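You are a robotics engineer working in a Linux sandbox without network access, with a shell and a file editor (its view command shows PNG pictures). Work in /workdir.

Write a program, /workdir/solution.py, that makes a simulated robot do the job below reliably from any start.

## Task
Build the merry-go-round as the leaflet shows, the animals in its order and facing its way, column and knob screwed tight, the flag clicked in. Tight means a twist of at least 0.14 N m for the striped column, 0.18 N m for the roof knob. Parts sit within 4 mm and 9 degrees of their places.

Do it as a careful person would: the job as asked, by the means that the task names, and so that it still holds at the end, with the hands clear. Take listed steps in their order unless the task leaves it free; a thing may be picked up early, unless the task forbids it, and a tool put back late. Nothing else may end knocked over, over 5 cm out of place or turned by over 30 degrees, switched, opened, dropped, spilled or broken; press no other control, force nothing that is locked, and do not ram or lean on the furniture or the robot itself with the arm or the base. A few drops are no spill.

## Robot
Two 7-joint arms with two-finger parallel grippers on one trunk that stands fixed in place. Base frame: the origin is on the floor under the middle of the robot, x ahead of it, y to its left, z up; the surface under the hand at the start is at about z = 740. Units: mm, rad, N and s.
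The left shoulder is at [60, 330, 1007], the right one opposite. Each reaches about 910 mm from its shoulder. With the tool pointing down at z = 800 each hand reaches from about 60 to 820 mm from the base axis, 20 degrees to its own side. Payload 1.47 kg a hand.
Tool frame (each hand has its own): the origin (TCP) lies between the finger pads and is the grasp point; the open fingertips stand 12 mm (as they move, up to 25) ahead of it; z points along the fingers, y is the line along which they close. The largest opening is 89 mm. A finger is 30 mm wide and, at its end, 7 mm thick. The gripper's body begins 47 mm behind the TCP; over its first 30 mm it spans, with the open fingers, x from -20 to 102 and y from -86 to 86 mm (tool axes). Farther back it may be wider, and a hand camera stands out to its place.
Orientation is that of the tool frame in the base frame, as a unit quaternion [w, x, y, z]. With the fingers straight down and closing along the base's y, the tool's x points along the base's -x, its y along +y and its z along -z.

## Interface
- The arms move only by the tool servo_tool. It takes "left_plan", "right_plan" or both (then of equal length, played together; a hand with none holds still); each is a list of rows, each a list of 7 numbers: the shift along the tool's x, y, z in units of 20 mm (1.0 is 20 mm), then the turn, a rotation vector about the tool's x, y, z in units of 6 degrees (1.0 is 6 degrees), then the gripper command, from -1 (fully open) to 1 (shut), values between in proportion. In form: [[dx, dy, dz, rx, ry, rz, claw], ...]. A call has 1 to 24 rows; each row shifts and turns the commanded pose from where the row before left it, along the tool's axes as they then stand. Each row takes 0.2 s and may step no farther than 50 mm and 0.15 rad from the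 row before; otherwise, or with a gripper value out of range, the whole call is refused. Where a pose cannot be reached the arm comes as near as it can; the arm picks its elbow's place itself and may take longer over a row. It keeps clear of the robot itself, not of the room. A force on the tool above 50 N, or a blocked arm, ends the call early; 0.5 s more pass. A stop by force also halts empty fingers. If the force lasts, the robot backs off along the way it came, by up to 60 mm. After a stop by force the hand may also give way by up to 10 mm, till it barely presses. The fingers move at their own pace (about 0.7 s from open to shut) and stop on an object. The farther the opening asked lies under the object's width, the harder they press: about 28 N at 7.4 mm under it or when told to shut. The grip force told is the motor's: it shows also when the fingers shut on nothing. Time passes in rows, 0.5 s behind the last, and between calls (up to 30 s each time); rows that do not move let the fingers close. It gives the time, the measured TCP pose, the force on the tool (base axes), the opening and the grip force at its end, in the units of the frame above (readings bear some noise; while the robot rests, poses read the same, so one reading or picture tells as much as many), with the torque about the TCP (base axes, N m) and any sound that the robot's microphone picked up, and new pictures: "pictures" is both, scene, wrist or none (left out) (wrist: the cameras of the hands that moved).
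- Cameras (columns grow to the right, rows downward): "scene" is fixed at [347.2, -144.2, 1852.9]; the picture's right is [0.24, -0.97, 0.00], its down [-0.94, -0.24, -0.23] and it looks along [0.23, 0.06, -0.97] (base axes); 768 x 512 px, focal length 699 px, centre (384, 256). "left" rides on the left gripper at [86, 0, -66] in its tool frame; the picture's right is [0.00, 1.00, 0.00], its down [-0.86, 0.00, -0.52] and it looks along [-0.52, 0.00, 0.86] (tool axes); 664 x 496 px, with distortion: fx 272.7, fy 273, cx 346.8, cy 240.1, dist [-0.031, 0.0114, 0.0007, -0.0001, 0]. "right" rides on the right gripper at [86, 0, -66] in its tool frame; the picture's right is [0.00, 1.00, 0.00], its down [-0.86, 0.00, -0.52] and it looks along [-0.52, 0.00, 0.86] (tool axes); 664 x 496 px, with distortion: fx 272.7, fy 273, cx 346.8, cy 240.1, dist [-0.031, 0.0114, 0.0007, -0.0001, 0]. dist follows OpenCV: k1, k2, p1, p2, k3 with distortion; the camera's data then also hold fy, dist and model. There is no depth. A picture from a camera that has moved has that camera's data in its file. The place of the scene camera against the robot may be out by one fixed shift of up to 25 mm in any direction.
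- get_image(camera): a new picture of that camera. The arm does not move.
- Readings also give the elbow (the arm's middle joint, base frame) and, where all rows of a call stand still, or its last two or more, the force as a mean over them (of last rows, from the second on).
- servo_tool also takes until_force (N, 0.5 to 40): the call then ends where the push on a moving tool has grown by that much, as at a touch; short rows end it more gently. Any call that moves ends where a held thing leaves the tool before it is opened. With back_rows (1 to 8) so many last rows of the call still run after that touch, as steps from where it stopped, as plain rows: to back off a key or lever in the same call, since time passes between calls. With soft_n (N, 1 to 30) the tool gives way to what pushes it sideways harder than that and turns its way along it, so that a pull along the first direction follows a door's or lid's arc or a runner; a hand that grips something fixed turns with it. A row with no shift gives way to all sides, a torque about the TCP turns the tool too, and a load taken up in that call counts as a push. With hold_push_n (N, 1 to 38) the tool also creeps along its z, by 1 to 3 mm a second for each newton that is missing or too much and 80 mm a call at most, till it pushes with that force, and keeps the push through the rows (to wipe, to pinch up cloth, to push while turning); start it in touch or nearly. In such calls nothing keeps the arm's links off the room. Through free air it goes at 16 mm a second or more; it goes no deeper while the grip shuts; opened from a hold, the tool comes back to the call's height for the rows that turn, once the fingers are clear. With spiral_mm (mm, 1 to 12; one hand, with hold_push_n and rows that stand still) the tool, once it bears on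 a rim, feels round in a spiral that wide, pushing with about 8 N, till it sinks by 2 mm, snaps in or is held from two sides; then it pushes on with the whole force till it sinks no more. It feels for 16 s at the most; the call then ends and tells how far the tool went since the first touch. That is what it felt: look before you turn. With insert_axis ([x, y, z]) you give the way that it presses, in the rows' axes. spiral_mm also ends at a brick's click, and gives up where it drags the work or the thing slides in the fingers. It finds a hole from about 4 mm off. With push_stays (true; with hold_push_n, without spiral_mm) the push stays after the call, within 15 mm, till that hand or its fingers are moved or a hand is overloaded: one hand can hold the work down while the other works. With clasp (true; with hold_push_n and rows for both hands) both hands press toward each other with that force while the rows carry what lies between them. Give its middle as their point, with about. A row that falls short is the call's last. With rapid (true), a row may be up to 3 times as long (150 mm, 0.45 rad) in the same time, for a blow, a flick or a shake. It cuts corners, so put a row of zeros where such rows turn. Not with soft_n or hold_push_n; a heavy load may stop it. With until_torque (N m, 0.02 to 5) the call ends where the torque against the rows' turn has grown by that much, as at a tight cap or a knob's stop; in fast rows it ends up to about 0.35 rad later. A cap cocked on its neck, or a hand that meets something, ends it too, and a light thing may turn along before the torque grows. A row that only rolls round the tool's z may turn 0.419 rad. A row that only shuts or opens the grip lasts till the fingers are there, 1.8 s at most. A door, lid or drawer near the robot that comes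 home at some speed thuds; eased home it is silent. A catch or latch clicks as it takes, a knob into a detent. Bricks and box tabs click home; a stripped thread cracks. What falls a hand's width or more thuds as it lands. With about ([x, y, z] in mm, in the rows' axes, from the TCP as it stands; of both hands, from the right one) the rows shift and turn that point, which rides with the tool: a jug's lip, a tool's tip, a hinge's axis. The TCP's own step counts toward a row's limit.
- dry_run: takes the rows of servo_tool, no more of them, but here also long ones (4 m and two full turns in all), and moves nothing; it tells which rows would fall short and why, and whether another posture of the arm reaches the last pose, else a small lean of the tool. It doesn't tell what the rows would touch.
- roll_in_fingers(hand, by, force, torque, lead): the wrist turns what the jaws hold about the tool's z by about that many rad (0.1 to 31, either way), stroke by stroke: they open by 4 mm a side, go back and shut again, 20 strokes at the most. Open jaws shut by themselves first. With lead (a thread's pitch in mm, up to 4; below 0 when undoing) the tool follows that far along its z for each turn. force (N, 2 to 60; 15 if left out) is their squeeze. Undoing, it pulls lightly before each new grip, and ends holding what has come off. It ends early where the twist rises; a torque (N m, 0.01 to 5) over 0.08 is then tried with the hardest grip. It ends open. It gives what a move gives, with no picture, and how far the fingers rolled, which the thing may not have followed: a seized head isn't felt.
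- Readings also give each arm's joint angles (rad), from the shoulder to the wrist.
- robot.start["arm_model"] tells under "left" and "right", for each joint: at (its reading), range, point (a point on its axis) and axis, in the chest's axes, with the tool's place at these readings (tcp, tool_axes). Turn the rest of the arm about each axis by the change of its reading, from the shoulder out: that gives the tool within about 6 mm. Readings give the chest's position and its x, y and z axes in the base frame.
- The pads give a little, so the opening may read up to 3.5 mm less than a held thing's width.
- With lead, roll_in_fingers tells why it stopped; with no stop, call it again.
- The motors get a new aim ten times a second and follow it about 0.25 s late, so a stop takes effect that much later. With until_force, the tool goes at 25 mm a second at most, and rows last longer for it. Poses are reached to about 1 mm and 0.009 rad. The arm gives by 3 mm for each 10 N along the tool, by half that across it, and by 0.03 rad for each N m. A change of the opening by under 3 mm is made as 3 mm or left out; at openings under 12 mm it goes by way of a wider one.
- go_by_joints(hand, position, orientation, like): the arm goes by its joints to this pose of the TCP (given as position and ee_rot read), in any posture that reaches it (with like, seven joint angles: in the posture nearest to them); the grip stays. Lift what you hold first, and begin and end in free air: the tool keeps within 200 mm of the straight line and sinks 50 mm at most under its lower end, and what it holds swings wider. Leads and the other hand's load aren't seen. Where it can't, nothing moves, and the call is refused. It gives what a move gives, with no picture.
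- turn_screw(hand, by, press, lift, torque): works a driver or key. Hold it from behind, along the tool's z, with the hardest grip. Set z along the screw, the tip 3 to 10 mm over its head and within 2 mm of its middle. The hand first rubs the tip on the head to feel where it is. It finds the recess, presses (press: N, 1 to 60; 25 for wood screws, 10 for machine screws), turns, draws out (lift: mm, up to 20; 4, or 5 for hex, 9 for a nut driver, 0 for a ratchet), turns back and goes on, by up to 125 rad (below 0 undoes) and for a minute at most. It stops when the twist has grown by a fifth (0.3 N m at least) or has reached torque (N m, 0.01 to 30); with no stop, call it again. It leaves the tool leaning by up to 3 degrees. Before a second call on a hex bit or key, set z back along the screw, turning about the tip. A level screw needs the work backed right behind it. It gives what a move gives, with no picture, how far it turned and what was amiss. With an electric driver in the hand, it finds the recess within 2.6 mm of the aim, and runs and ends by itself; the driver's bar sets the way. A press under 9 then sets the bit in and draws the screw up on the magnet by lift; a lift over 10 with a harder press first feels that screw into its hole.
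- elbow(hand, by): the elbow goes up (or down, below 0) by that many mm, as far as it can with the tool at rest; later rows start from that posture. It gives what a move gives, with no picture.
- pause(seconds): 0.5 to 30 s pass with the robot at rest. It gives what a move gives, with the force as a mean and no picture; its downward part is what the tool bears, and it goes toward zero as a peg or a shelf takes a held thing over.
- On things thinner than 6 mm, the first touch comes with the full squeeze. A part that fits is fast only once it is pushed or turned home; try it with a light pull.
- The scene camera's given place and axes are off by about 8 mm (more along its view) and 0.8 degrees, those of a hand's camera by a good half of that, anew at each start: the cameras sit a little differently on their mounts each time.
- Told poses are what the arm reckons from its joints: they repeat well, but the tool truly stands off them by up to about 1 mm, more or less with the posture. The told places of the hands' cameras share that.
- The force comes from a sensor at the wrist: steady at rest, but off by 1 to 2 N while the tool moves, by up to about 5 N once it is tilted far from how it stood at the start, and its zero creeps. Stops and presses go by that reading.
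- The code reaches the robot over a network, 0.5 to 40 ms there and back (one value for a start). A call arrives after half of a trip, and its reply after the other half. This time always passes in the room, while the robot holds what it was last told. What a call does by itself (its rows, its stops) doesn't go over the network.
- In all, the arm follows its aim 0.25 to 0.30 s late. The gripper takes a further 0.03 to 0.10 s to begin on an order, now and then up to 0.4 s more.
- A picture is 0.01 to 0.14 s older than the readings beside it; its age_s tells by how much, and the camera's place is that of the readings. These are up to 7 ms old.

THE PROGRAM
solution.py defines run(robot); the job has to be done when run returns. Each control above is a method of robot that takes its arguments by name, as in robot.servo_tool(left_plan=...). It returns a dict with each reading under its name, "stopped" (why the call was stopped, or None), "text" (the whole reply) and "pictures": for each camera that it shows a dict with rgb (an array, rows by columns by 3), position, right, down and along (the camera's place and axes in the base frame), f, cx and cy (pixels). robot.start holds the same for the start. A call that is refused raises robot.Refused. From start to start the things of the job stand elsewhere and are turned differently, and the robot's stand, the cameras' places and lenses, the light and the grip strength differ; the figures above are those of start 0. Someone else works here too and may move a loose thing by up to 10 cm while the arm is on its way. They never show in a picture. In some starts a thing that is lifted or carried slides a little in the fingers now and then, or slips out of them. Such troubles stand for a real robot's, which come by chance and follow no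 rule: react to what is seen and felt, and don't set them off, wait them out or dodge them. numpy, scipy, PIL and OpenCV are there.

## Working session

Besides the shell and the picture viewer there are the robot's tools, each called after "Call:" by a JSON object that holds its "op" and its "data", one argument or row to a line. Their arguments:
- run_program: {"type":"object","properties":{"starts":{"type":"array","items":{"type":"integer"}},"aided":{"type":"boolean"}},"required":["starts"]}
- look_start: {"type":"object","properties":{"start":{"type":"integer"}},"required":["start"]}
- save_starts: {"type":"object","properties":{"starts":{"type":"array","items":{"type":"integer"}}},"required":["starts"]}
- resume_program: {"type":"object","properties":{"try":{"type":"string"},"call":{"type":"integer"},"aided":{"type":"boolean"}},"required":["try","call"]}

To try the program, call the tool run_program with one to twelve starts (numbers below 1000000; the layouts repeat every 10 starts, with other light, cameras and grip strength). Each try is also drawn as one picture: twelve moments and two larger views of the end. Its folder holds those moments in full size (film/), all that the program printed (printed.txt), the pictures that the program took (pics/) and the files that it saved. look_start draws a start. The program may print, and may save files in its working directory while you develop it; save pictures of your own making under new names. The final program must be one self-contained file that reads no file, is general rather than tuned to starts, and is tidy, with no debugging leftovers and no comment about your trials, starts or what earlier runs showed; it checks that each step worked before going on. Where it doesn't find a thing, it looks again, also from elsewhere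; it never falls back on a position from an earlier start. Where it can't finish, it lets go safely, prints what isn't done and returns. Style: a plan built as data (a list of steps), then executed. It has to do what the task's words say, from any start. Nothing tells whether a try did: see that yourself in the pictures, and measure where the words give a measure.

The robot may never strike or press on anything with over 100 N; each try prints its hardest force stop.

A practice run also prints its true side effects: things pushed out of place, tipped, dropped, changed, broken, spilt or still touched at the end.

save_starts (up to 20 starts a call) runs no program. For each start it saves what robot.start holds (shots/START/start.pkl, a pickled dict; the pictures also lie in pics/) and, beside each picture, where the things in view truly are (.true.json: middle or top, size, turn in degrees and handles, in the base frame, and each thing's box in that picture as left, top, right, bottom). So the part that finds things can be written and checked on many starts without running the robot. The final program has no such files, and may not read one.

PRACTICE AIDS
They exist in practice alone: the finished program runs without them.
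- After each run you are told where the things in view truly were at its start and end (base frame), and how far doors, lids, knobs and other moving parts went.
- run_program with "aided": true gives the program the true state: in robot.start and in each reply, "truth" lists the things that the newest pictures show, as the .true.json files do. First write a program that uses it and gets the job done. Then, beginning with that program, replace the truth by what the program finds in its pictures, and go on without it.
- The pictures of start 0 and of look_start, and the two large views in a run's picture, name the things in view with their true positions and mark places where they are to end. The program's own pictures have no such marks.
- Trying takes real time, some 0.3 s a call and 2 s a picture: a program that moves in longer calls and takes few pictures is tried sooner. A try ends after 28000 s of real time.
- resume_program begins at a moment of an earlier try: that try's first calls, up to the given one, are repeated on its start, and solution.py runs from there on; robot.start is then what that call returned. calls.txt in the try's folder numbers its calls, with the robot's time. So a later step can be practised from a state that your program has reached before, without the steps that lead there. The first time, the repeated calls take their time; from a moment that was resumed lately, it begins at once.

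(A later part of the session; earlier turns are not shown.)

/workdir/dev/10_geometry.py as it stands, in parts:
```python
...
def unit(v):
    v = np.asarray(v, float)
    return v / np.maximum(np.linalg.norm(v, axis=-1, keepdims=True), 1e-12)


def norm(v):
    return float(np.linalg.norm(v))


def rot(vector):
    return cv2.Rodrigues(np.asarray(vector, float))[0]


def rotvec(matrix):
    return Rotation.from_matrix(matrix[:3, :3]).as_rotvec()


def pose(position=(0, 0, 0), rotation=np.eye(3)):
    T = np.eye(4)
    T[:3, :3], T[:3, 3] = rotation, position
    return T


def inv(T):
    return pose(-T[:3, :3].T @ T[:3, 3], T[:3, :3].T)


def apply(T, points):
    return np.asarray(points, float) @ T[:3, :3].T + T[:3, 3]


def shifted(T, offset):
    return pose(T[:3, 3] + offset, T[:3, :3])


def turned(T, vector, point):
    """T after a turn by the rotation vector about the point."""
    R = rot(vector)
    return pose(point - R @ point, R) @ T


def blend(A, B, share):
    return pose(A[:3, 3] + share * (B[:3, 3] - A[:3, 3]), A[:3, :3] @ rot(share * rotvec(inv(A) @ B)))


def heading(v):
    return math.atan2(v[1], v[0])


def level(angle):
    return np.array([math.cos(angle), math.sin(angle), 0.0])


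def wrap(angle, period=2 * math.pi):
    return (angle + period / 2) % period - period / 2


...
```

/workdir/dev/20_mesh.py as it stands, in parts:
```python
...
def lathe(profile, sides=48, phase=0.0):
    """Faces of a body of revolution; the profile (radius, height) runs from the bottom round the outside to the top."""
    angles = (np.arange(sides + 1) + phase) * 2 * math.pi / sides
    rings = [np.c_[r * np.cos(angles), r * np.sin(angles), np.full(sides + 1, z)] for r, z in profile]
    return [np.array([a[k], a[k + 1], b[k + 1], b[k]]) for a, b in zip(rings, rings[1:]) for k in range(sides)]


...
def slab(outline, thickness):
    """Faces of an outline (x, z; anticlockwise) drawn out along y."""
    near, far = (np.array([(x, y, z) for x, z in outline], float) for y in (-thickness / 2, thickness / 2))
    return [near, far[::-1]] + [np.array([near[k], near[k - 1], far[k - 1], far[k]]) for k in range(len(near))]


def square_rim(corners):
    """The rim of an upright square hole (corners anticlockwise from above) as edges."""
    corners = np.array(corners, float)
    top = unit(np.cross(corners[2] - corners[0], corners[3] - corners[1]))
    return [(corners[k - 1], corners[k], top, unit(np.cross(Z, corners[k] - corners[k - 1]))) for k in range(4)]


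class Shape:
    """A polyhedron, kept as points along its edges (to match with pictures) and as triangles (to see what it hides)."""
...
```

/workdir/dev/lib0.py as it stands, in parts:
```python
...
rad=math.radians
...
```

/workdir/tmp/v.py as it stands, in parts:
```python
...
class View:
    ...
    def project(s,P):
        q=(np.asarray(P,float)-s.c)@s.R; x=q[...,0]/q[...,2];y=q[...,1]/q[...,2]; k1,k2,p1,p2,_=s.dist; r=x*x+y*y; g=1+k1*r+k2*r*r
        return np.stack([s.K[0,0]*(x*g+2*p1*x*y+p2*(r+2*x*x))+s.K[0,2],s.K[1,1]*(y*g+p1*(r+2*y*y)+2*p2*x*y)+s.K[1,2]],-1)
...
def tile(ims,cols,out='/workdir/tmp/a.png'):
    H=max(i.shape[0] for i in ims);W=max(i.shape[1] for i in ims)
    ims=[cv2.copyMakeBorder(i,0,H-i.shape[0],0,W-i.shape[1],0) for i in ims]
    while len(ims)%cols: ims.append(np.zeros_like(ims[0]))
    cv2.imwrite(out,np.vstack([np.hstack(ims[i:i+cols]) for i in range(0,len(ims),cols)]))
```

```bash
cd /workdir; (cat dev/animals.txt; cat <<'E'

HOLE_RADIUS = 65.5          # of the ring of square holes in the platform
PLATFORM_TOP = 15.0
BELLY = 16.0                # height of an animal's belly over its feet


def base_shape(p=(100, 12, 91, 30, 9, 69.5, 6.5, 72.5, 4, 86.5)):
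    R,z1,r2,z2,ra,za,rc,zc,rs,zs=p
    return Shape(lathe([(0, 0), (R, 0), (R, z1), (r2, z2), (0, z2)], 64)
                 + lathe([(ra, z2), (ra, za), (rc, zc), (rs, zc), (rs, zs - 1), (rs - 1, zs), (0, zs)], 24))


def ring_shape(outer, bore, height=8):
    return Shape(lathe([(bore, 0), (outer, 0), (outer, height), (bore, height), (bore, 0)]))


def platform_shape(p=(91, 15, 21, 32.5, 9.4, 65.5, 5.2)):
    R,zt,rh,zh,rb,H,hh=p
    corners = np.array([(H + x * hh, y * hh, zt) for x, y in ((1, -1), (1, 1), (-1, 1), (-1, -1))])
    rims = [edge for k in range(4) for edge in square_rim(corners @ rot(Z * k * math.pi / 2).T)]
    return Shape(lathe([(rb, 0), (R, 0), (R, zt), (rh, zt), (rh, zh), (rb, zh), (rb, 0)], 64), rims)


def roof_shape(p=(96, 10, 18, 33, 46, 4.75)):
    R,zr,rh,zc,zh,rb=p
    return Shape(lathe([(rb, 0), (R, 0), (R, zr), (rh, zc), (rh, zh), (rb, zh), (rb, 0)], 60))


def column_shape(p=(16, 90, 4, 153)):
    R,h,r,H=p
    return Shape(lathe([(0, 0), (R, 0), (R, h), (r, h), (r, H - 1), (r - 1, H), (0, H)], 32))


def knob_shape(p=(14.8, 21, 11, 26, 3.3)):
    R,h,r,H,rb=p
    return Shape(lathe([(0, 0), (R, 0), (R, h), (r, H), (rb, H), (rb, H - 8), (0, H - 8)], 36))


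def pole_shape(p=(5, 9, 36, 44, 114)):
    w,R,z0,z1,H=p
    return Shape(bar([(0, 0), (w, 0), (w, H), (0, H)]) + lathe([(0, z0), (R, z0), (R, z1), (0, z1)], 24))


def flag_shape(p=(2.6, 8, 9.5, 27.5, 61, 42, 60, 33.5)):
    r,R,z0,z1,H,p0,p1,tip=p
    return Shape(lathe([(0, 0), (r, 0), (r, z0), (R, z0), (R, z1), (r, z1), (r, H), (0, H)], 24)
                 + slab([(r, p0), (tip, (p0 + p1) / 2), (r, p1)], 1.5))


def animal_shape(outline, half=5.25, shift=0):
    x, z = np.array([p for p in outline if abs(p[0]) < 14 and 30 < p[1] < 47.1][::-1]).T
    corners = [(a * half + shift, b * half, np.interp(a * half, x, z)) for a, b in ((1, -1), (1, 1), (-1, 1), (-1, -1))]
    return Shape(slab(outline, 20), square_rim(corners))


E
) > dev/25_models.py
cat > tmp/fit0.py <<'E'
# dev: plain gradient fitter with shape parameters
import sys,glob,time; sys.path.insert(0,'/workdir/tmp')
for f in ('10_geometry','20_mesh','25_models'): exec(open(f'/workdir/dev/{f}.py').read())
from v import View,tile,pickle
GAMMA=1.0
def hidden(tri,nrm,q,tol=1.0):
    front=(tri[:,0]*nrm).sum(1)<0; a,b,c=tri[front].transpose(1,0,2)
    e=[q@np.cross(*k).T for k in ((a,b),(b,c),(c,a))]; s=e[0]+e[1]+e[2]; vol=(a*np.cross(b,c)).sum(1)
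    inside=(e[0]*e[1]>0)&(e[1]*e[2]>0); t=vol/np.where(s==0,1e-9,s)
    return ((inside&(t>0)&(t<1-tol/np.linalg.norm(q,axis=1)[:,None]))*-np.sign(vol)).sum(1)>0
def samples(v,sh,T):
    C=inv(pose(v.c,v.R))@T; eye=inv(C)[:3,3]; d=unit(eye-sh.points)
    f1=(d*sh.normals1).sum(1);f2=(d*sh.normals2).sum(1)
    use=((f1*f2<0)&((np.maximum(f1,f2)>0.12)|~sh.sharp))|(sh.sharp&(np.minimum(f1,f2)>0.25))|(sh.rim&(f1>0.2))
    use&=~(sh.rim&(f1<0.2))
    i=np.flatnonzero(use); q=apply(C,sh.points[i]); uv=v.project(apply(T,sh.points[i]))
    ok=(q[:,2]>20)&(uv[:,0]>8)&(uv[:,0]<655)&(uv[:,1]>8)&(uv[:,1]<300); i=i[ok];q=q[ok]
    return i[~hidden(apply(C,sh.triangles),sh.normals@C[:3,:3].T,q)]
def measure(v,P,Tn,r):
    uv=v.project(P); t=unit(v.project(P+0.1*Tn)-uv); n=np.c_[t[:,1],-t[:,0]]
    s=np.arange(-r-1,r+1.01,0.5); img=(v.rgb.astype(np.float32)/255)**GAMMA*255
    pts=uv[:,None,None]+s[None,:,None,None]*n[:,None,None]+np.array([-1,0,1])[None,None,:,None]*t[:,None,None]
    pts=pts.astype(np.float32).reshape(len(P),-1,2)
    c=cv2.remap(img,pts[...,0],pts[...,1],cv2.INTER_CUBIC).reshape(len(P),len(s),3,3).mean(2)
    g=np.linalg.norm(c[:,4:]-c[:,:-4],axis=2); ss=s[2:-2]; k=g.argmax(1)
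    ok=(k>0)&(k<len(ss)-1)&(g.max(1)>8); k=k.clip(1,len(ss)-2); j=np.arange(len(k)); a,b,c=g[j,k-1],g[j,k],g[j,k+1]
    return ok,n,(n*uv).sum(1)+ss[k]+0.25*(a-c)/np.minimum(a-2*b+c,-1e-6),np.minimum(b/30,1)
from scipy.optimize import least_squares
def fitshape(make,p0,psig,obs,rs=(4,3,2,2,1.5),jit=0.5):
    """obs: list of (view,T,sigma6)"""
    p=np.array(p0,float); xs=np.zeros((len(obs),6))
    def TT(T,x): return pose(T[:3,3]+x[:3],rot(x[3:])@T[:3,:3])
    for r in rs:
        sh=make(p); D=np.stack([(make(p+1e-5*np.eye(len(p))[k]).points-sh.points)/1e-5 if psig[k]>1e-3 else 0*sh.points for k in range(len(p))],-1); M=[]
        for (v,T,sg),x in zip(obs,xs):
            T=TT(T,x); i=samples(v,sh,T)
            if len(i)==0: M.append((i,np.zeros((0,2)),np.zeros(0),np.zeros(0))); continue
            ok,n,d,w=measure(v,apply(T,sh.points[i]),sh.tangents[i]@T[:3,:3].T,r); M.append((i[ok],n[ok],d[ok],w[ok]))
        def res(y):
            o=[];dp=y[:len(p)]-p
            for (v,T,sg),x,(i,n,d,w) in zip(obs,y[len(p):].reshape(-1,6),M):
                o+=[w*((v.project(apply(TT(T,x),sh.points[i]+D[i]@dp))*n).sum(1)-d),x/sg]
            return np.concatenate(o+[(y[:len(p)]-p0)/np.array(psig)*0.5])
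        y=least_squares(res,np.r_[p,xs.ravel()],loss='soft_l1',f_scale=r/6,x_scale=np.r_[psig,np.concatenate([o[2] for o in obs])]).x; p=y[:len(p)]+1.7e-4; xs=y[len(p):].reshape(-1,6)
    print(make.__name__,p.round(2).tolist(),'mad',np.median(abs(res(y))).round(2),'shift',xs[:,:3].mean(0).round(2))
    return make(p),[(v,TT(T,x)) for (v,T,sg),x in zip(obs,xs)]
def overlay(v,sh,T,size=380):
    uv=v.project(apply(T,sh.points[samples(v,sh,T)])); lo,hi=uv.min(0),uv.max(0); c=(lo+hi)/2; k=size/((hi-lo).max()+16)
    A=np.array([[k,0,size/2-k*c[0]],[0,k,size/2-k*c[1]]]); im=cv2.warpAffine(v.rgb[...,::-1].copy(),A,(size,size),flags=cv2.INTER_CUBIC)
    for u in (uv*k+A[:,2]).round().astype(int): cv2.circle(im,tuple(u.tolist()),1,(255,255,0),-1)
    return im
E
cat > tmp/c3.py <<'E'
import sys
exec(open('/workdir/tmp/fit0.py').read())
GAMMA=float(sys.argv[1])
d='/workdir/runs/006_start5/'; d2='/workdir/runs/007_start5/'; ml,mr=np.load(d+'m.npy')
sg=np.array([.7,.7,.3,.002,.002,.02]); P=lambda x,y,yaw=0,z=740: pose([x,y,z],rot(Z*rad(yaw)))
L=lambda *n:[View(d+k+'.pkl',ml) for k in n]; R=lambda *n:[View(d+k+'.pkl',mr) for k in n]; R2=lambda *n:[View(d2+k+'.pkl',mr) for k in n]
ims=[]
def go(make,psig,obs,show=(0,1),**k):
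    sh,o=fitshape(make,make.__defaults__[0],psig,obs,**k); ims.extend(overlay(o[i][0],sh,o[i][1]) for i in show)
go(base_shape,[.01,3,2,3,.5,1,1,1,.3,.3],[(v,P(590,-30),sg) for v in R2('base0','base1','base2','base3','base_side','base_side2')],(3,5),rs=(8,6,4,3,2,2))
go(platform_shape,[.5,2,1,.5,1,1,1],[(v,P(569.7,187.5,-2.6),sg) for v in L(*[f'cal_left{i}' for i in range(6)])+R2('base_side','base_side2')],(5,7))
go(roof_shape,[.5,2,1,2,.5,1],[(v,P(599.2,-286.3),sg) for v in R(*[f'cal_right{i}' for i in range(6)])],(5,))
v=View(d+'h_side_pole.pkl',mr); p,Rr=v.p['poses']['left']; v2=View(d+'h_far_pole.pkl',mr)
go(pole_shape,[.5,.5,2,2,.0001],[(k,pose(p+Rr@[-1,0,124],Rr@np.diag([1,-1,-1])),np.array([2,.5,.5,.005,.02,.02])) for k in (v,v2)],(0,))
v,=R2('top_flag'); e=level(rad(157)); a=level(rad(67)); 
Tf=pose(np.array([771,-238,748])-13*e-30.5*a,np.c_[e,np.cross(a,e),a]); Tf=turned(Tf,-a*rad(0),Tf[:3,3])
go(flag_shape,[.3,.001,1,1,.001,1,1,1],[(v,Tf,np.array([2,2,1,.1,.1,.05]))],(0,))
v,=R2('top_col'); a=level(rad(116)); Tc=pose(np.array([441,-384,756])-76.5*a,np.c_[Z,np.cross(a,Z),a])
go(column_shape,[.3,3,.3,.0001],[(v,Tc,np.array([1,1,.3,.002,.002,.02]))],(0,),rs=(10,6,4,2,2))
vs=R2('own_knob','top_flag')+R('cal_right2','cal_right4','cal_right0')
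go(knob_shape,[.3,2,1,.3,.5],[(v,P(728,-430),sg) for v in vs],(0,4))
tile(ims,4)
E
python3 tmp/c3.py 2.2; python3 tmp/c3.py 1
```

```text
base_shape [100.0, 19.86, 89.92, 31.78, 8.98, 72.27, 6.5, 71.08, 0.71, 83.37] mad 0.17 shift [ 0.29 -0.37  0.42]
platform_shape [92.18, 15.32, 21.01, 31.53, 9.81, 65.93, 5.61] mad 0.11 shift [-0.15 -0.11 -0.05]
roof_shape [98.97, 2.6, 18.55, 23.76, 39.36, 5.17] mad 0.13 shift [-1.43 -0.5   0.43]
pole_shape [5.01, 9.05, 33.99, 40.93, 114.0] mad 0.08 shift [0.79 0.13 1.74]
flag_shape [2.47, 8.0, 11.27, 26.19, 61.0, 41.47, 59.06, 32.61] mad 0.14 shift [ 0.15 -0.21  0.01]
column_shape [16.01, 90.07, 3.85, 153.0] mad 0.23 shift [ 0.28 -0.16  0.67]
knob_shape [14.9, 19.66, 10.51, 24.39, 3.37] mad 0.2 shift [ 0.47 -0.13  0.  ]
base_shape [100.01, 19.82, 89.93, 31.95, 9.0, 72.79, 6.5, 71.56, 0.69, 83.78] mad 0.17 shift [ 0.18 -0.42  0.49]
platform_shape [92.34, 15.34, 21.06, 31.72, 9.46, 66.01, 5.09] mad 0.11 shift [-0.02 -0.05 -0.11]
roof_shape [99.17, 2.29, 18.59, 23.81, 39.15, 4.9] mad 0.13 shift [-1.4  -0.49  0.36]
pole_shape [5.09, 9.02, 33.82, 41.0, 114.0] mad 0.08 shift [0.79 0.27 1.73]
flag_shape [2.48, 8.0, 11.4, 26.33, 61.0, 41.49, 59.1, 32.34] mad 0.16 shift [ 0.17 -0.23 -0.18]
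column_shape [16.07, 89.94, 3.89, 153.0] mad 0.26 shift [ 0.23 -0.08  0.61]
knob_shape [14.93, 19.69, 10.55, 24.37, 3.28] mad 0.16 shift [-0.08 -0.21  0.01]Traceback (most recent call last):
  File "/workdir/tmp/c3.py", line 21, in <module>
    go(knob_shape,[.3,2,1,.3,.5],[(v,P(728,-430),sg) for v in vs],(0,4))
    ~~^^^^^^^^^^^^^^^^^^^^^^^^^^^^^^^^^^^^^^^^^^^^^^^^^^^^^^^^^^^^^^^^^^
  File "/workdir/tmp/c3.py", line 9, in go
    sh,o=fitshape(make,make.__defaults__[0],psig,obs,**k); ims.extend(overlay(o[i][0],sh,o[i][1]) for i in show)
                                                           ~~~~~~~~~~^^^^^^^^^^^^^^^^^^^^^^^^^^^^^^^^^^^^^^^^^^^
  File "/workdir/tmp/c3.py", line 9, in <genexpr>
    sh,o=fitshape(make,make.__defaults__[0],psig,obs,**k); ims.extend(overlay(o[i][0],sh,o[i][1]) for i in show)
                                                                      ~~~~~~~^^^^^^^^^^^^^^^^^^^^
  File "<string>", line 48, in overlay
    return umr_minimum(a, axis, None, out, keepdims, initial, where)
ValueError: zero-size array to reduction operation minimum which has no identity
Traceback (most recent call last):
  File "/workdir/tmp/c3.py", line 21, in <module>
    go(knob_shape,[.3,2,1,.3,.5],[(v,P(728,-430),sg) for v in vs],(0,4))
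    ~~^^^^^^^^^^^^^^^^^^^^^^^^^^^^^^^^^^^^^^^^^^^^^^^^^^^^^^^^^^^^^^^^^^
  File "/workdir/tmp/c3.py", line 9, in go
    sh,o=fitshape(make,make.__defaults__[0],psig,obs,**k); ims.extend(overlay(o[i][0],sh,o[i][1]) for i in show)
                                                           ~~~~~~~~~~^^^^^^^^^^^^^^^^^^^^^^^^^^^^^^^^^^^^^^^^^^^
  File "/workdir/tmp/c3.py", line 9, in <genexpr>
    sh,o=fitshape(make,make.__defaults__[0],psig,obs,**k); ims.extend(overlay(o[i][0],sh,o[i][1]) for i in show)
                                                                      ~~~~~~~^^^^^^^^^^^^^^^^^^^^
  File "<string>", line 48, in overlay
ValueError: zero-size array to reduction operation minimum which has no identity
```

View /workdir/tmp/a.png

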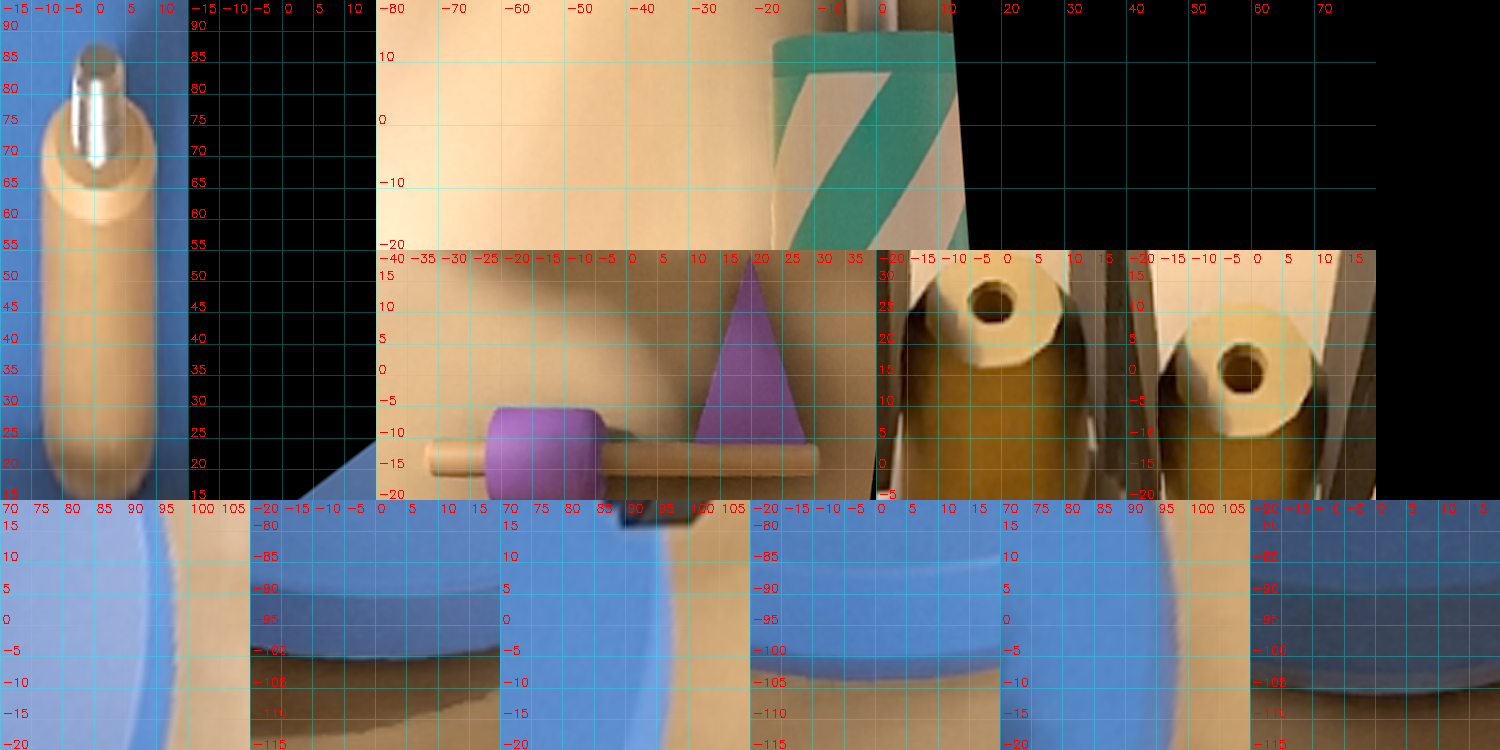

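```bash
cd /workdir
cat > dev/lib1.py <<'E'
import pickle
def log(*a):
    with open('log.txt','a') as f: print(*a,file=f)
DOWN=np.diag([-1.,1,-1])
def down(psi,tilt=0,az=0):
    return rot(level(rad(az+90))*rad(-tilt))@rot(Z*rad(psi+180))@DOWN
def claw(gap): return float(np.clip(1-gap/44.45,-1,1))
class H:
    def __init__(s,robot,name):
        s.r=robot; s.n=name; s.last=robot.start; s.c=1 if s.last[name+'_grasp_force']>10 else claw(s.gap); s.sh=np.array([60,330 if name=='left' else -330,1007.])
    @property
    def T(s):
        w,x,y,z=s.last[s.n+'_ee_rot']; return pose(s.last[s.n+'_position'],Rotation.from_quat([x,y,z,w]).as_matrix())
    @property
    def gap(s): return s.last[s.n+'_finger_gap']
    def say(s,tag,T=None):
        l=s.last;n=s.n
        extra=[x for x in l['text'].split('\n') if not x.startswith(('left_','right_','chest','time')) and 'joints allow' not in x and not x.startswith(('pictures','truth'))]
        log(tag,n[0],'t',l['time'],l[n+'_position'],'' if T is None else ('err',(s.T[:3,3]-T[:3,3]).round(1).tolist(),(1000*rotvec(s.T@inv(T))).round().tolist()),'F',l[n+'_contact_force'],'M',l[n+'_torque'],'gap',s.gap,l[n+'_grasp_force'],*extra)
    def rows(s,T,step=45,rstep=0.14):
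        A=s.T; n=max(1,math.ceil(norm(T[:3,3]-A[:3,3])/step),math.ceil(norm(rotvec(inv(A)@T))/rstep)); o=[]
        for i in range(n):
            D=inv(blend(A,T,i/n))@blend(A,T,(i+1)/n); o.append([*map(float,D[:3,3]/20),*map(float,rotvec(D)/rad(6)),s.c])
        return o
    def servo(s,rows,tag='',T=None,**k):
        for i in range(0,len(rows),24):
            s.last=s.r.servo_tool(**{s.n+'_plan':rows[i:i+24]},**k)
            if s.last['stopped']: break
        if tag or s.last['stopped'] or 'reach' in s.last['text']: s.say(tag,T)
    def move(s,T,tag='',step=45,**k): s.servo(s.rows(T,step),tag,T,**k)
    def by(s,d,tag='',**k): s.move(shifted(s.T,d),tag,**k)
    def settle(s,T,tag=''):
        s.move(T); s.move(T); s.move(T,tag)
    def grip(s,gap,tag=''): s.c=claw(gap); s.servo([[0]*6+[s.c]],tag)
    def still(s,n,tag='',**k): s.servo([[0]*6+[s.c]]*n,tag,**k)
    def travel(s,T,z=1010):
        A=s.T; A2=shifted(A,Z*max(0,z-A[2,3])); B=shifted(T,Z*max(0,z-T[2,3])); s.move(A2)
        rel=lambda T:(lambda az:az+wrap(heading(T[:3,0]+0.01*T[:3,2])-az))(heading(T[:3,3]-s.sh))
        a,b=rel(A2),rel(B)
        if abs(a-b)>2.5: s.move(pose((A2[:3,3]+B[:3,3])/2,down(math.degrees(a+b)/2)))
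        s.move(B); s.move(T)
    def az(s,p): return math.degrees(heading(np.array(p)-s.sh))
    def psi(s,p,psi,per=180): az=s.az(p); return az+wrap(psi-az,per)
    def pic(s,name,cam=None):
        cam=cam or s.n; r=s.r.get_image(camera=cam); p=r['pictures'][cam]
        pickle.dump(dict(p,tool=s.T,gap=s.gap),open(name+'.pkl','wb')); cv2.imwrite(name+'.png',p['rgb'][...,::-1]); return r
def truth(r,name): return [t for t in r['truth'] if name in t['name']]
E
cat > dev/x.sh <<'E'
#!/bin/bash
# experiment build: lib + stdin
cd /workdir; cat dev/10_geometry.py dev/lib1.py - > solution.py
E
chmod +x dev/x.sh; dev/x.sh <<'E'
def run(robot):
    L,R=H(robot,'left'),H(robot,'right'); T=lambda n:truth(robot.start,n)[0]
    L.travel(pose([400,350,1050],down(0)))
    B=np.array([*T('base')['centre'][:2],740.])
    c=np.array(T('bearing')['centre']); G=pose([*c[:2],765],down(0))
    R.grip(70); R.travel(shifted(G,Z*40),900); R.say('arrive',shifted(G,Z*40))
    for i in range(3): R.move(shifted(G,Z*40),'again')
    for d in (0.2,0.4,0.6,0.8): R.move(shifted(G,Z*40+X*d),'fine')
    for i in range(2): R.still(1,'still')
    R.move(G,'down',step=15); R.grip(0,'grip')
    P=pose(B+Z*(25+92),down(30)); R.travel(P,900); R.settle(P,'over')
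    R.by(-Z*65,'ring',until_force=4); R.grip(60); R.by(Z*70)
    R.travel(pose([400,-350,1000],down(0)))
    c=np.array(T('platform')['centre']); G=pose([*c[:2],783],down(0))
    L.grip(70); L.travel(shifted(G,Z*40),900); L.move(G,'down',step=15); L.grip(0,'grip'); L.by(Z*100); L.still(3,'weight')
    P=pose(B+Z*(43+92),down(-30)); L.travel(P,900); L.settle(P,'over')
    L.by(-Z*57,'plat',until_force=5); L.grip(60); L.by(Z*60); L.pic('plat_on')
    L.travel(pose([400,350,1000],down(0)))
    # column, tilted grasp
    t=T('column'); a=level(rad(t['yaw'])); foot=np.array(t['centre'])-76.5*a
    C=pose(foot,np.c_[-Z,np.cross(a,-Z),a])
    z=unit(-a*math.sin(rad(30))-Z*math.cos(rad(30))); y=np.cross(Z,a); 
    log('col',t)
    R.pic('scene','scene')
E
```

```text
(no output)
```

Call:
{"op": "run_program", "data": {
  "starts": [2],
  "aided": true
}}

```text
start 2: the program ran to its end; ended at 72 s after 54 calls; force stops 0; side effects: none; picture: runs/008_start2/film.png
truly, at the start (base frame, mm): merry-go-round base middle [590.0, -30.0, 783.0], turned -90.0 degrees; bearing ring middle [397.0, -479.0, 744.0], turned -77.0 degrees; round platform middle [441.0, 199.0, 756.0], turned 76.0 degrees; square pole middle [737.0, 344.0, 805.0], turned -86.0 degrees; wooden pony middle [339.0, 419.0, 773.0], turned 170.0 degrees; square pole middle [741.0, 290.0, 805.0], turned -86.0 degrees; wooden elephant middle [455.0, 372.0, 770.0], turned -151.0 degrees; square pole middle [745.0, 235.0, 805.0], turned -86.0 degrees; wooden rabbit middle [624.0, 416.0, 774.0], turned -179.0 degrees; square pole middle [748.0, 180.0, 805.0], turned -86.0 degrees; wooden lion middle [642.0, 118.0, 768.0], turned -161.0 degrees; striped roof middle [455.0, -274.0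, 763.0], turned -113.0 degrees; crown ring middle [496.0, -504.0, 744.0], turned -100.0 degrees; striped column middle [720.0, -510.0, 756.0], turned 16.0 degrees; roof knob middle [758.0, -280.0, 753.0], turned 30.0 degrees; peg flag middle [610.0, -253.0, 745.0], turned -82.0 degrees
truly, at the end (base frame, mm): merry-go-round base middle [590.0, -30.0, 783.0], turned -90.0 degrees; round platform middle [591.0, -30.0, 796.0], turned 47.0 degrees; square pole middle [737.0, 344.0, 805.0], turned -86.0 degrees; wooden pony middle [339.0, 419.0, 773.0], turned 170.0 degrees; square pole middle [741.0, 290.0, 805.0], turned -86.0 degrees; wooden elephant middle [455.0, 372.0, 770.0], turned -151.0 degrees; square pole middle [745.0, 235.0, 805.0], turned -86.0 degrees; wooden rabbit middle [624.0, 416.0, 774.0], turned -179.0 degrees; square pole middle [748.0, 180.0, 805.0], turned -86.0 degrees; wooden lion middle [642.0, 118.0, 768.0], turned -161.0 degrees; striped roof middle [455.0, -274.0, 763.0], turned -113.0 degrees; crown ring middle [496.0, -504.0, 744.0], turned -100.0 degrees; striped column middle [720.0, -510.0, 756.0], turned 16.0 degrees; roof knob middle [758.0, -280.0, 753.0], turned 30.0 degrees; peg flag middle [610.0, -253.0, 745.0], turned -82.0 degrees; pole holder middle [745.0, 235.0, 751.0], turned -86.0 degrees
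```

```bash
cd /workdir; d=$(ls -d runs/* | tail -1); echo $d; cat $d/log.txt | cut -c1-420; tail -2 $d/calls.txt
```

```text
runs/008_start2
arrive r t 16.5 [397.2, -479.2, 805.5] ('err', [0.2, -0.2, 0.5], [-2.0, 0.0, 0.0]) F [0.0, -0.2, 0.2] M [0.02, -0.01, 0.0] gap 69.9 0.0
again r t 17.2 [397.1, -479.5, 804.1] ('err', [0.1, -0.5, -0.9], [-4.0, -2.0, 2.0]) F [0.2, -0.3, 0.3] M [0.04, 0.02, -0.01] gap 69.9 0.2
again r t 18.0 [397.4, -478.3, 805.6] ('err', [0.4, 0.7, 0.6], [6.0, -4.0, -8.0]) F [0.1, -0.1, 0.2] M [0.0, 0.01, 0.0] gap 69.9 0.1
again r t 18.8 [396.3, -479.3, 805.4] ('err', [-0.7, -0.3, 0.4], [-2.0, 6.0, 0.0]) F [0.2, 0.2, 0.2] M [-0.03, 0.04, -0.01] gap 69.9 0.1
fine r t 19.6 [397.6, -478.6, 804.4] ('err', [0.4, 0.4, -0.6], [-2.0, -2.0, 0.0]) F [0.0, -0.3, 0.2] M [0.04, -0.02, 0.0] gap 69.9 0.1
fine r t 20.3 [397.6, -479.5, 805.4] ('err', [0.2, -0.5, 0.4], [-2.0, -4.0, 0.0]) F [0.0, -0.6, 0.3] M [0.08, 0.0, 0.0] gap 69.9 0.0
fine r t 21.1 [397.2, -478.6, 804.6] ('err', [-0.4, 0.4, -0.4], [6.0, 6.0, 0.0]) F [0.0, 0.0, 0.0] M [0.0, 0.0, 0.0] gap 69.9 0.1
fine r t 21.9 [397.6, -479.1, 804.9] ('err', [-0.2, -0.1, -0.1], [-4.0, -4.0, 0.0]) F [0.2, 0.0, 0.3] M [0.0, 0.03, 0.0] gap 69.9 0.0
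still r t 22.6 [397.6, -479.1, 804.8]  F [0.0, 0.0, 0.3] M [0.0, 0.0, 0.0] gap 69.9 0.1
still r t 23.4 [397.6, -479.1, 804.8]  F [0.0, 0.0, 0.3] M [-0.01, -0.01, 0.0] gap 69.9 0.1
down r t 24.6 [397.1, -478.7, 765.0] ('err', [0.1, 0.3, 0.0], [0.0, 8.0, 0.0]) F [-0.2, 0.0, 0.0] M [-0.01, -0.03, 0.0] gap 69.9 0.1
grip r t 26.3 [396.6, -478.6, 765.1]  F [0.1, 0.2, 0.2] M [-0.03, 0.01, 0.0] gap 47.5 27.7
over r t 35.0 [589.9, -30.6, 855.9] ('err', [-0.1, -0.6, -1.1], [-7.0, 2.0, -8.0]) F [-0.1, 0.0, -0.3] M [-0.01, -0.01, 0.0] gap 47.5 27.8
ring r t 36.8 [589.3, -30.6, 835.7] ('err', [-0.6, 0.0, 44.8], [2.0, 1.0, -0.0]) F [0.0, -0.3, 0.0] M [0.04, -0.01, -0.01] gap 47.5 27.8 stopped in row 1 (right hand): the force on the tool changed by as much as was asked; the commanded pose now lies on the row's line, as far along as the tool got
down l t 50.0 [440.9, 199.5, 782.6] ('err', [-0.1, 0.5, -0.4], [2.0, -4.0, 2.0]) F [-0.2, -0.1, -0.1] M [0.0, -0.04, 0.0] gap 69.9 0.0
grip l t 51.7 [440.6, 199.7, 782.9]  F [-1.5, -0.6, 0.4] M [-0.27, -0.06, -0.09] gap 41.6 27.3
weight l t 54.2 [440.6, 199.7, 882.9]  F [-0.5, -0.4, -2.4] M [0.06, -0.08, -0.01] gap 41.6 27.6
over l t 60.2 [590.1, -29.7, 874.8] ('err', [0.1, 0.3, -0.2], [-6.0, 8.0, -0.0]) F [-0.1, -0.3, -2.8] M [0.05, -0.01, 0.0] gap 41.6 28.0
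plat l t 63.2 [590.1, -29.6, 823.1] ('err', [0.0, 0.1, 5.3], [0.0, 0.0, 0.0]) F [-0.5, -0.2, -1.9] M [0.05, -0.07, 0.0] gap 41.6 27.6 stopped in row 2 (left hand): the force on the tool changed by as much as was asked; the commanded pose now lies on the row's line, as far along as the tool got
col {'name': 'striped column', 'centre': [720.0, -510.0, 756.0], 'size': [32.0, 32.0, 153.0], 'yaw': 16.0, 'tilt': 90, 'foot_top_z': [740.0, 772.0]}
53 71.6 s servo_tool
54 71.7 s get_image
```

```bash
cd /workdir; ls -la . dev tmp runs | head -120
```

```text
.:
total 44
drwxr-xr-x  8 agent agent 4096 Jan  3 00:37 .
drwxr-xr-x 22 root  root  4096 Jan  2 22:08 ..
drwxr-xr-x  2 agent agent 4096 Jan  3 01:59 dev
drwxr-xr-x  2 agent agent 4096 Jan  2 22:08 pics
drwxr-xr-x 18 agent agent 4096 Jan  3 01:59 runs
drwxr-xr-x 12 agent agent 4096 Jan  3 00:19 shots
-rw-r--r--  1 agent agent 6174 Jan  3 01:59 solution.py
drwxr-xr-x  3 agent agent 4096 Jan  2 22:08 start0
drwxr-xr-x  2 agent agent 4096 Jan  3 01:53 tmp

dev:
total 44
drwxr-xr-x 2 agent agent 4096 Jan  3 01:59 .
drwxr-xr-x 8 agent agent 4096 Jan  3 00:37 ..
-rw-r--r-- 1 agent agent 1954 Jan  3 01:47 10_geometry.py
-rw-r--r-- 1 agent agent 3259 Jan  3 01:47 20_mesh.py
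-rw-r--r-- 1 agent agent 4148 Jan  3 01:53 25_models.py
-rw-r--r-- 1 agent agent 1968 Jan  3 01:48 animals.txt
-rw-r--r-- 1 agent agent 4107 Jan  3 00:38 lib0.py
-rw-r--r-- 1 agent agent 2851 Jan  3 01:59 lib1.py
-rwxr-xr-x 1 agent agent  108 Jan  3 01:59 x.sh

runs:
total 72
drwxr-xr-x 18 agent agent 4096 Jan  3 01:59 .
drwxr-xr-x  8 agent agent 4096 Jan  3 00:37 ..
drwxr-xr-x  3 agent agent 4096 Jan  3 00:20 002_start1
drwxr-xr-x  4 agent agent 4096 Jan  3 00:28 003_start0
drwxr-xr-x  4 agent agent 4096 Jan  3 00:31 004_start0
drwxr-xr-x  4 agent agent 4096 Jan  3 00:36 005_start1
drwxr-xr-x  4 agent agent 4096 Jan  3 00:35 005_start10
drwxr-xr-x  4 agent agent 4096 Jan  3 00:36 005_start2
drwxr-xr-x  4 agent agent 4096 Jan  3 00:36 005_start3
drwxr-xr-x  4 agent agent 4096 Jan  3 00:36 005_start4
drwxr-xr-x  4 agent agent 4096 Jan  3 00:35 005_start5
drwxr-xr-x  4 agent agent 4096 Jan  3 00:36 005_start6
drwxr-xr-x  4 agent agent 4096 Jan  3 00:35 005_start7
drwxr-xr-x  4 agent agent 4096 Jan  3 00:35 005_start8
drwxr-xr-x  4 agent agent 4096 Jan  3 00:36 005_start9
drwxr-xr-x  4 agent agent 4096 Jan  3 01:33 006_start5
drwxr-xr-x  4 agent agent 4096 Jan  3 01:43 007_start5
drwxr-xr-x  4 agent agent 4096 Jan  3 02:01 008_start2

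tmp:
total 1364
drwxr-xr-x 2 agent agent   4096 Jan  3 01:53 .
drwxr-xr-x 8 agent agent   4096 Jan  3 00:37 ..
-rw-r--r-- 1 agent agent 996411 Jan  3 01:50 a.png
-rw-r--r-- 1 agent agent 356188 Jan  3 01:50 b.png
-rw-r--r-- 1 agent agent   1800 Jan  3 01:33 ba.py
-rw-r--r-- 1 agent agent    747 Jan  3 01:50 c2.py
-rw-r--r-- 1 agent agent   1794 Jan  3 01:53 c3.py
-rw-r--r-- 1 agent agent   3478 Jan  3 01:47 cal5.py
-rw-r--r-- 1 agent agent   3620 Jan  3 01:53 fit0.py
-rwxr-xr-x 1 agent agent   1003 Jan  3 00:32 m.py
-rw-r--r-- 1 agent agent    652 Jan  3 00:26 u.py
-rw-r--r-- 1 agent agent   2202 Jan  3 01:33 v.py
```

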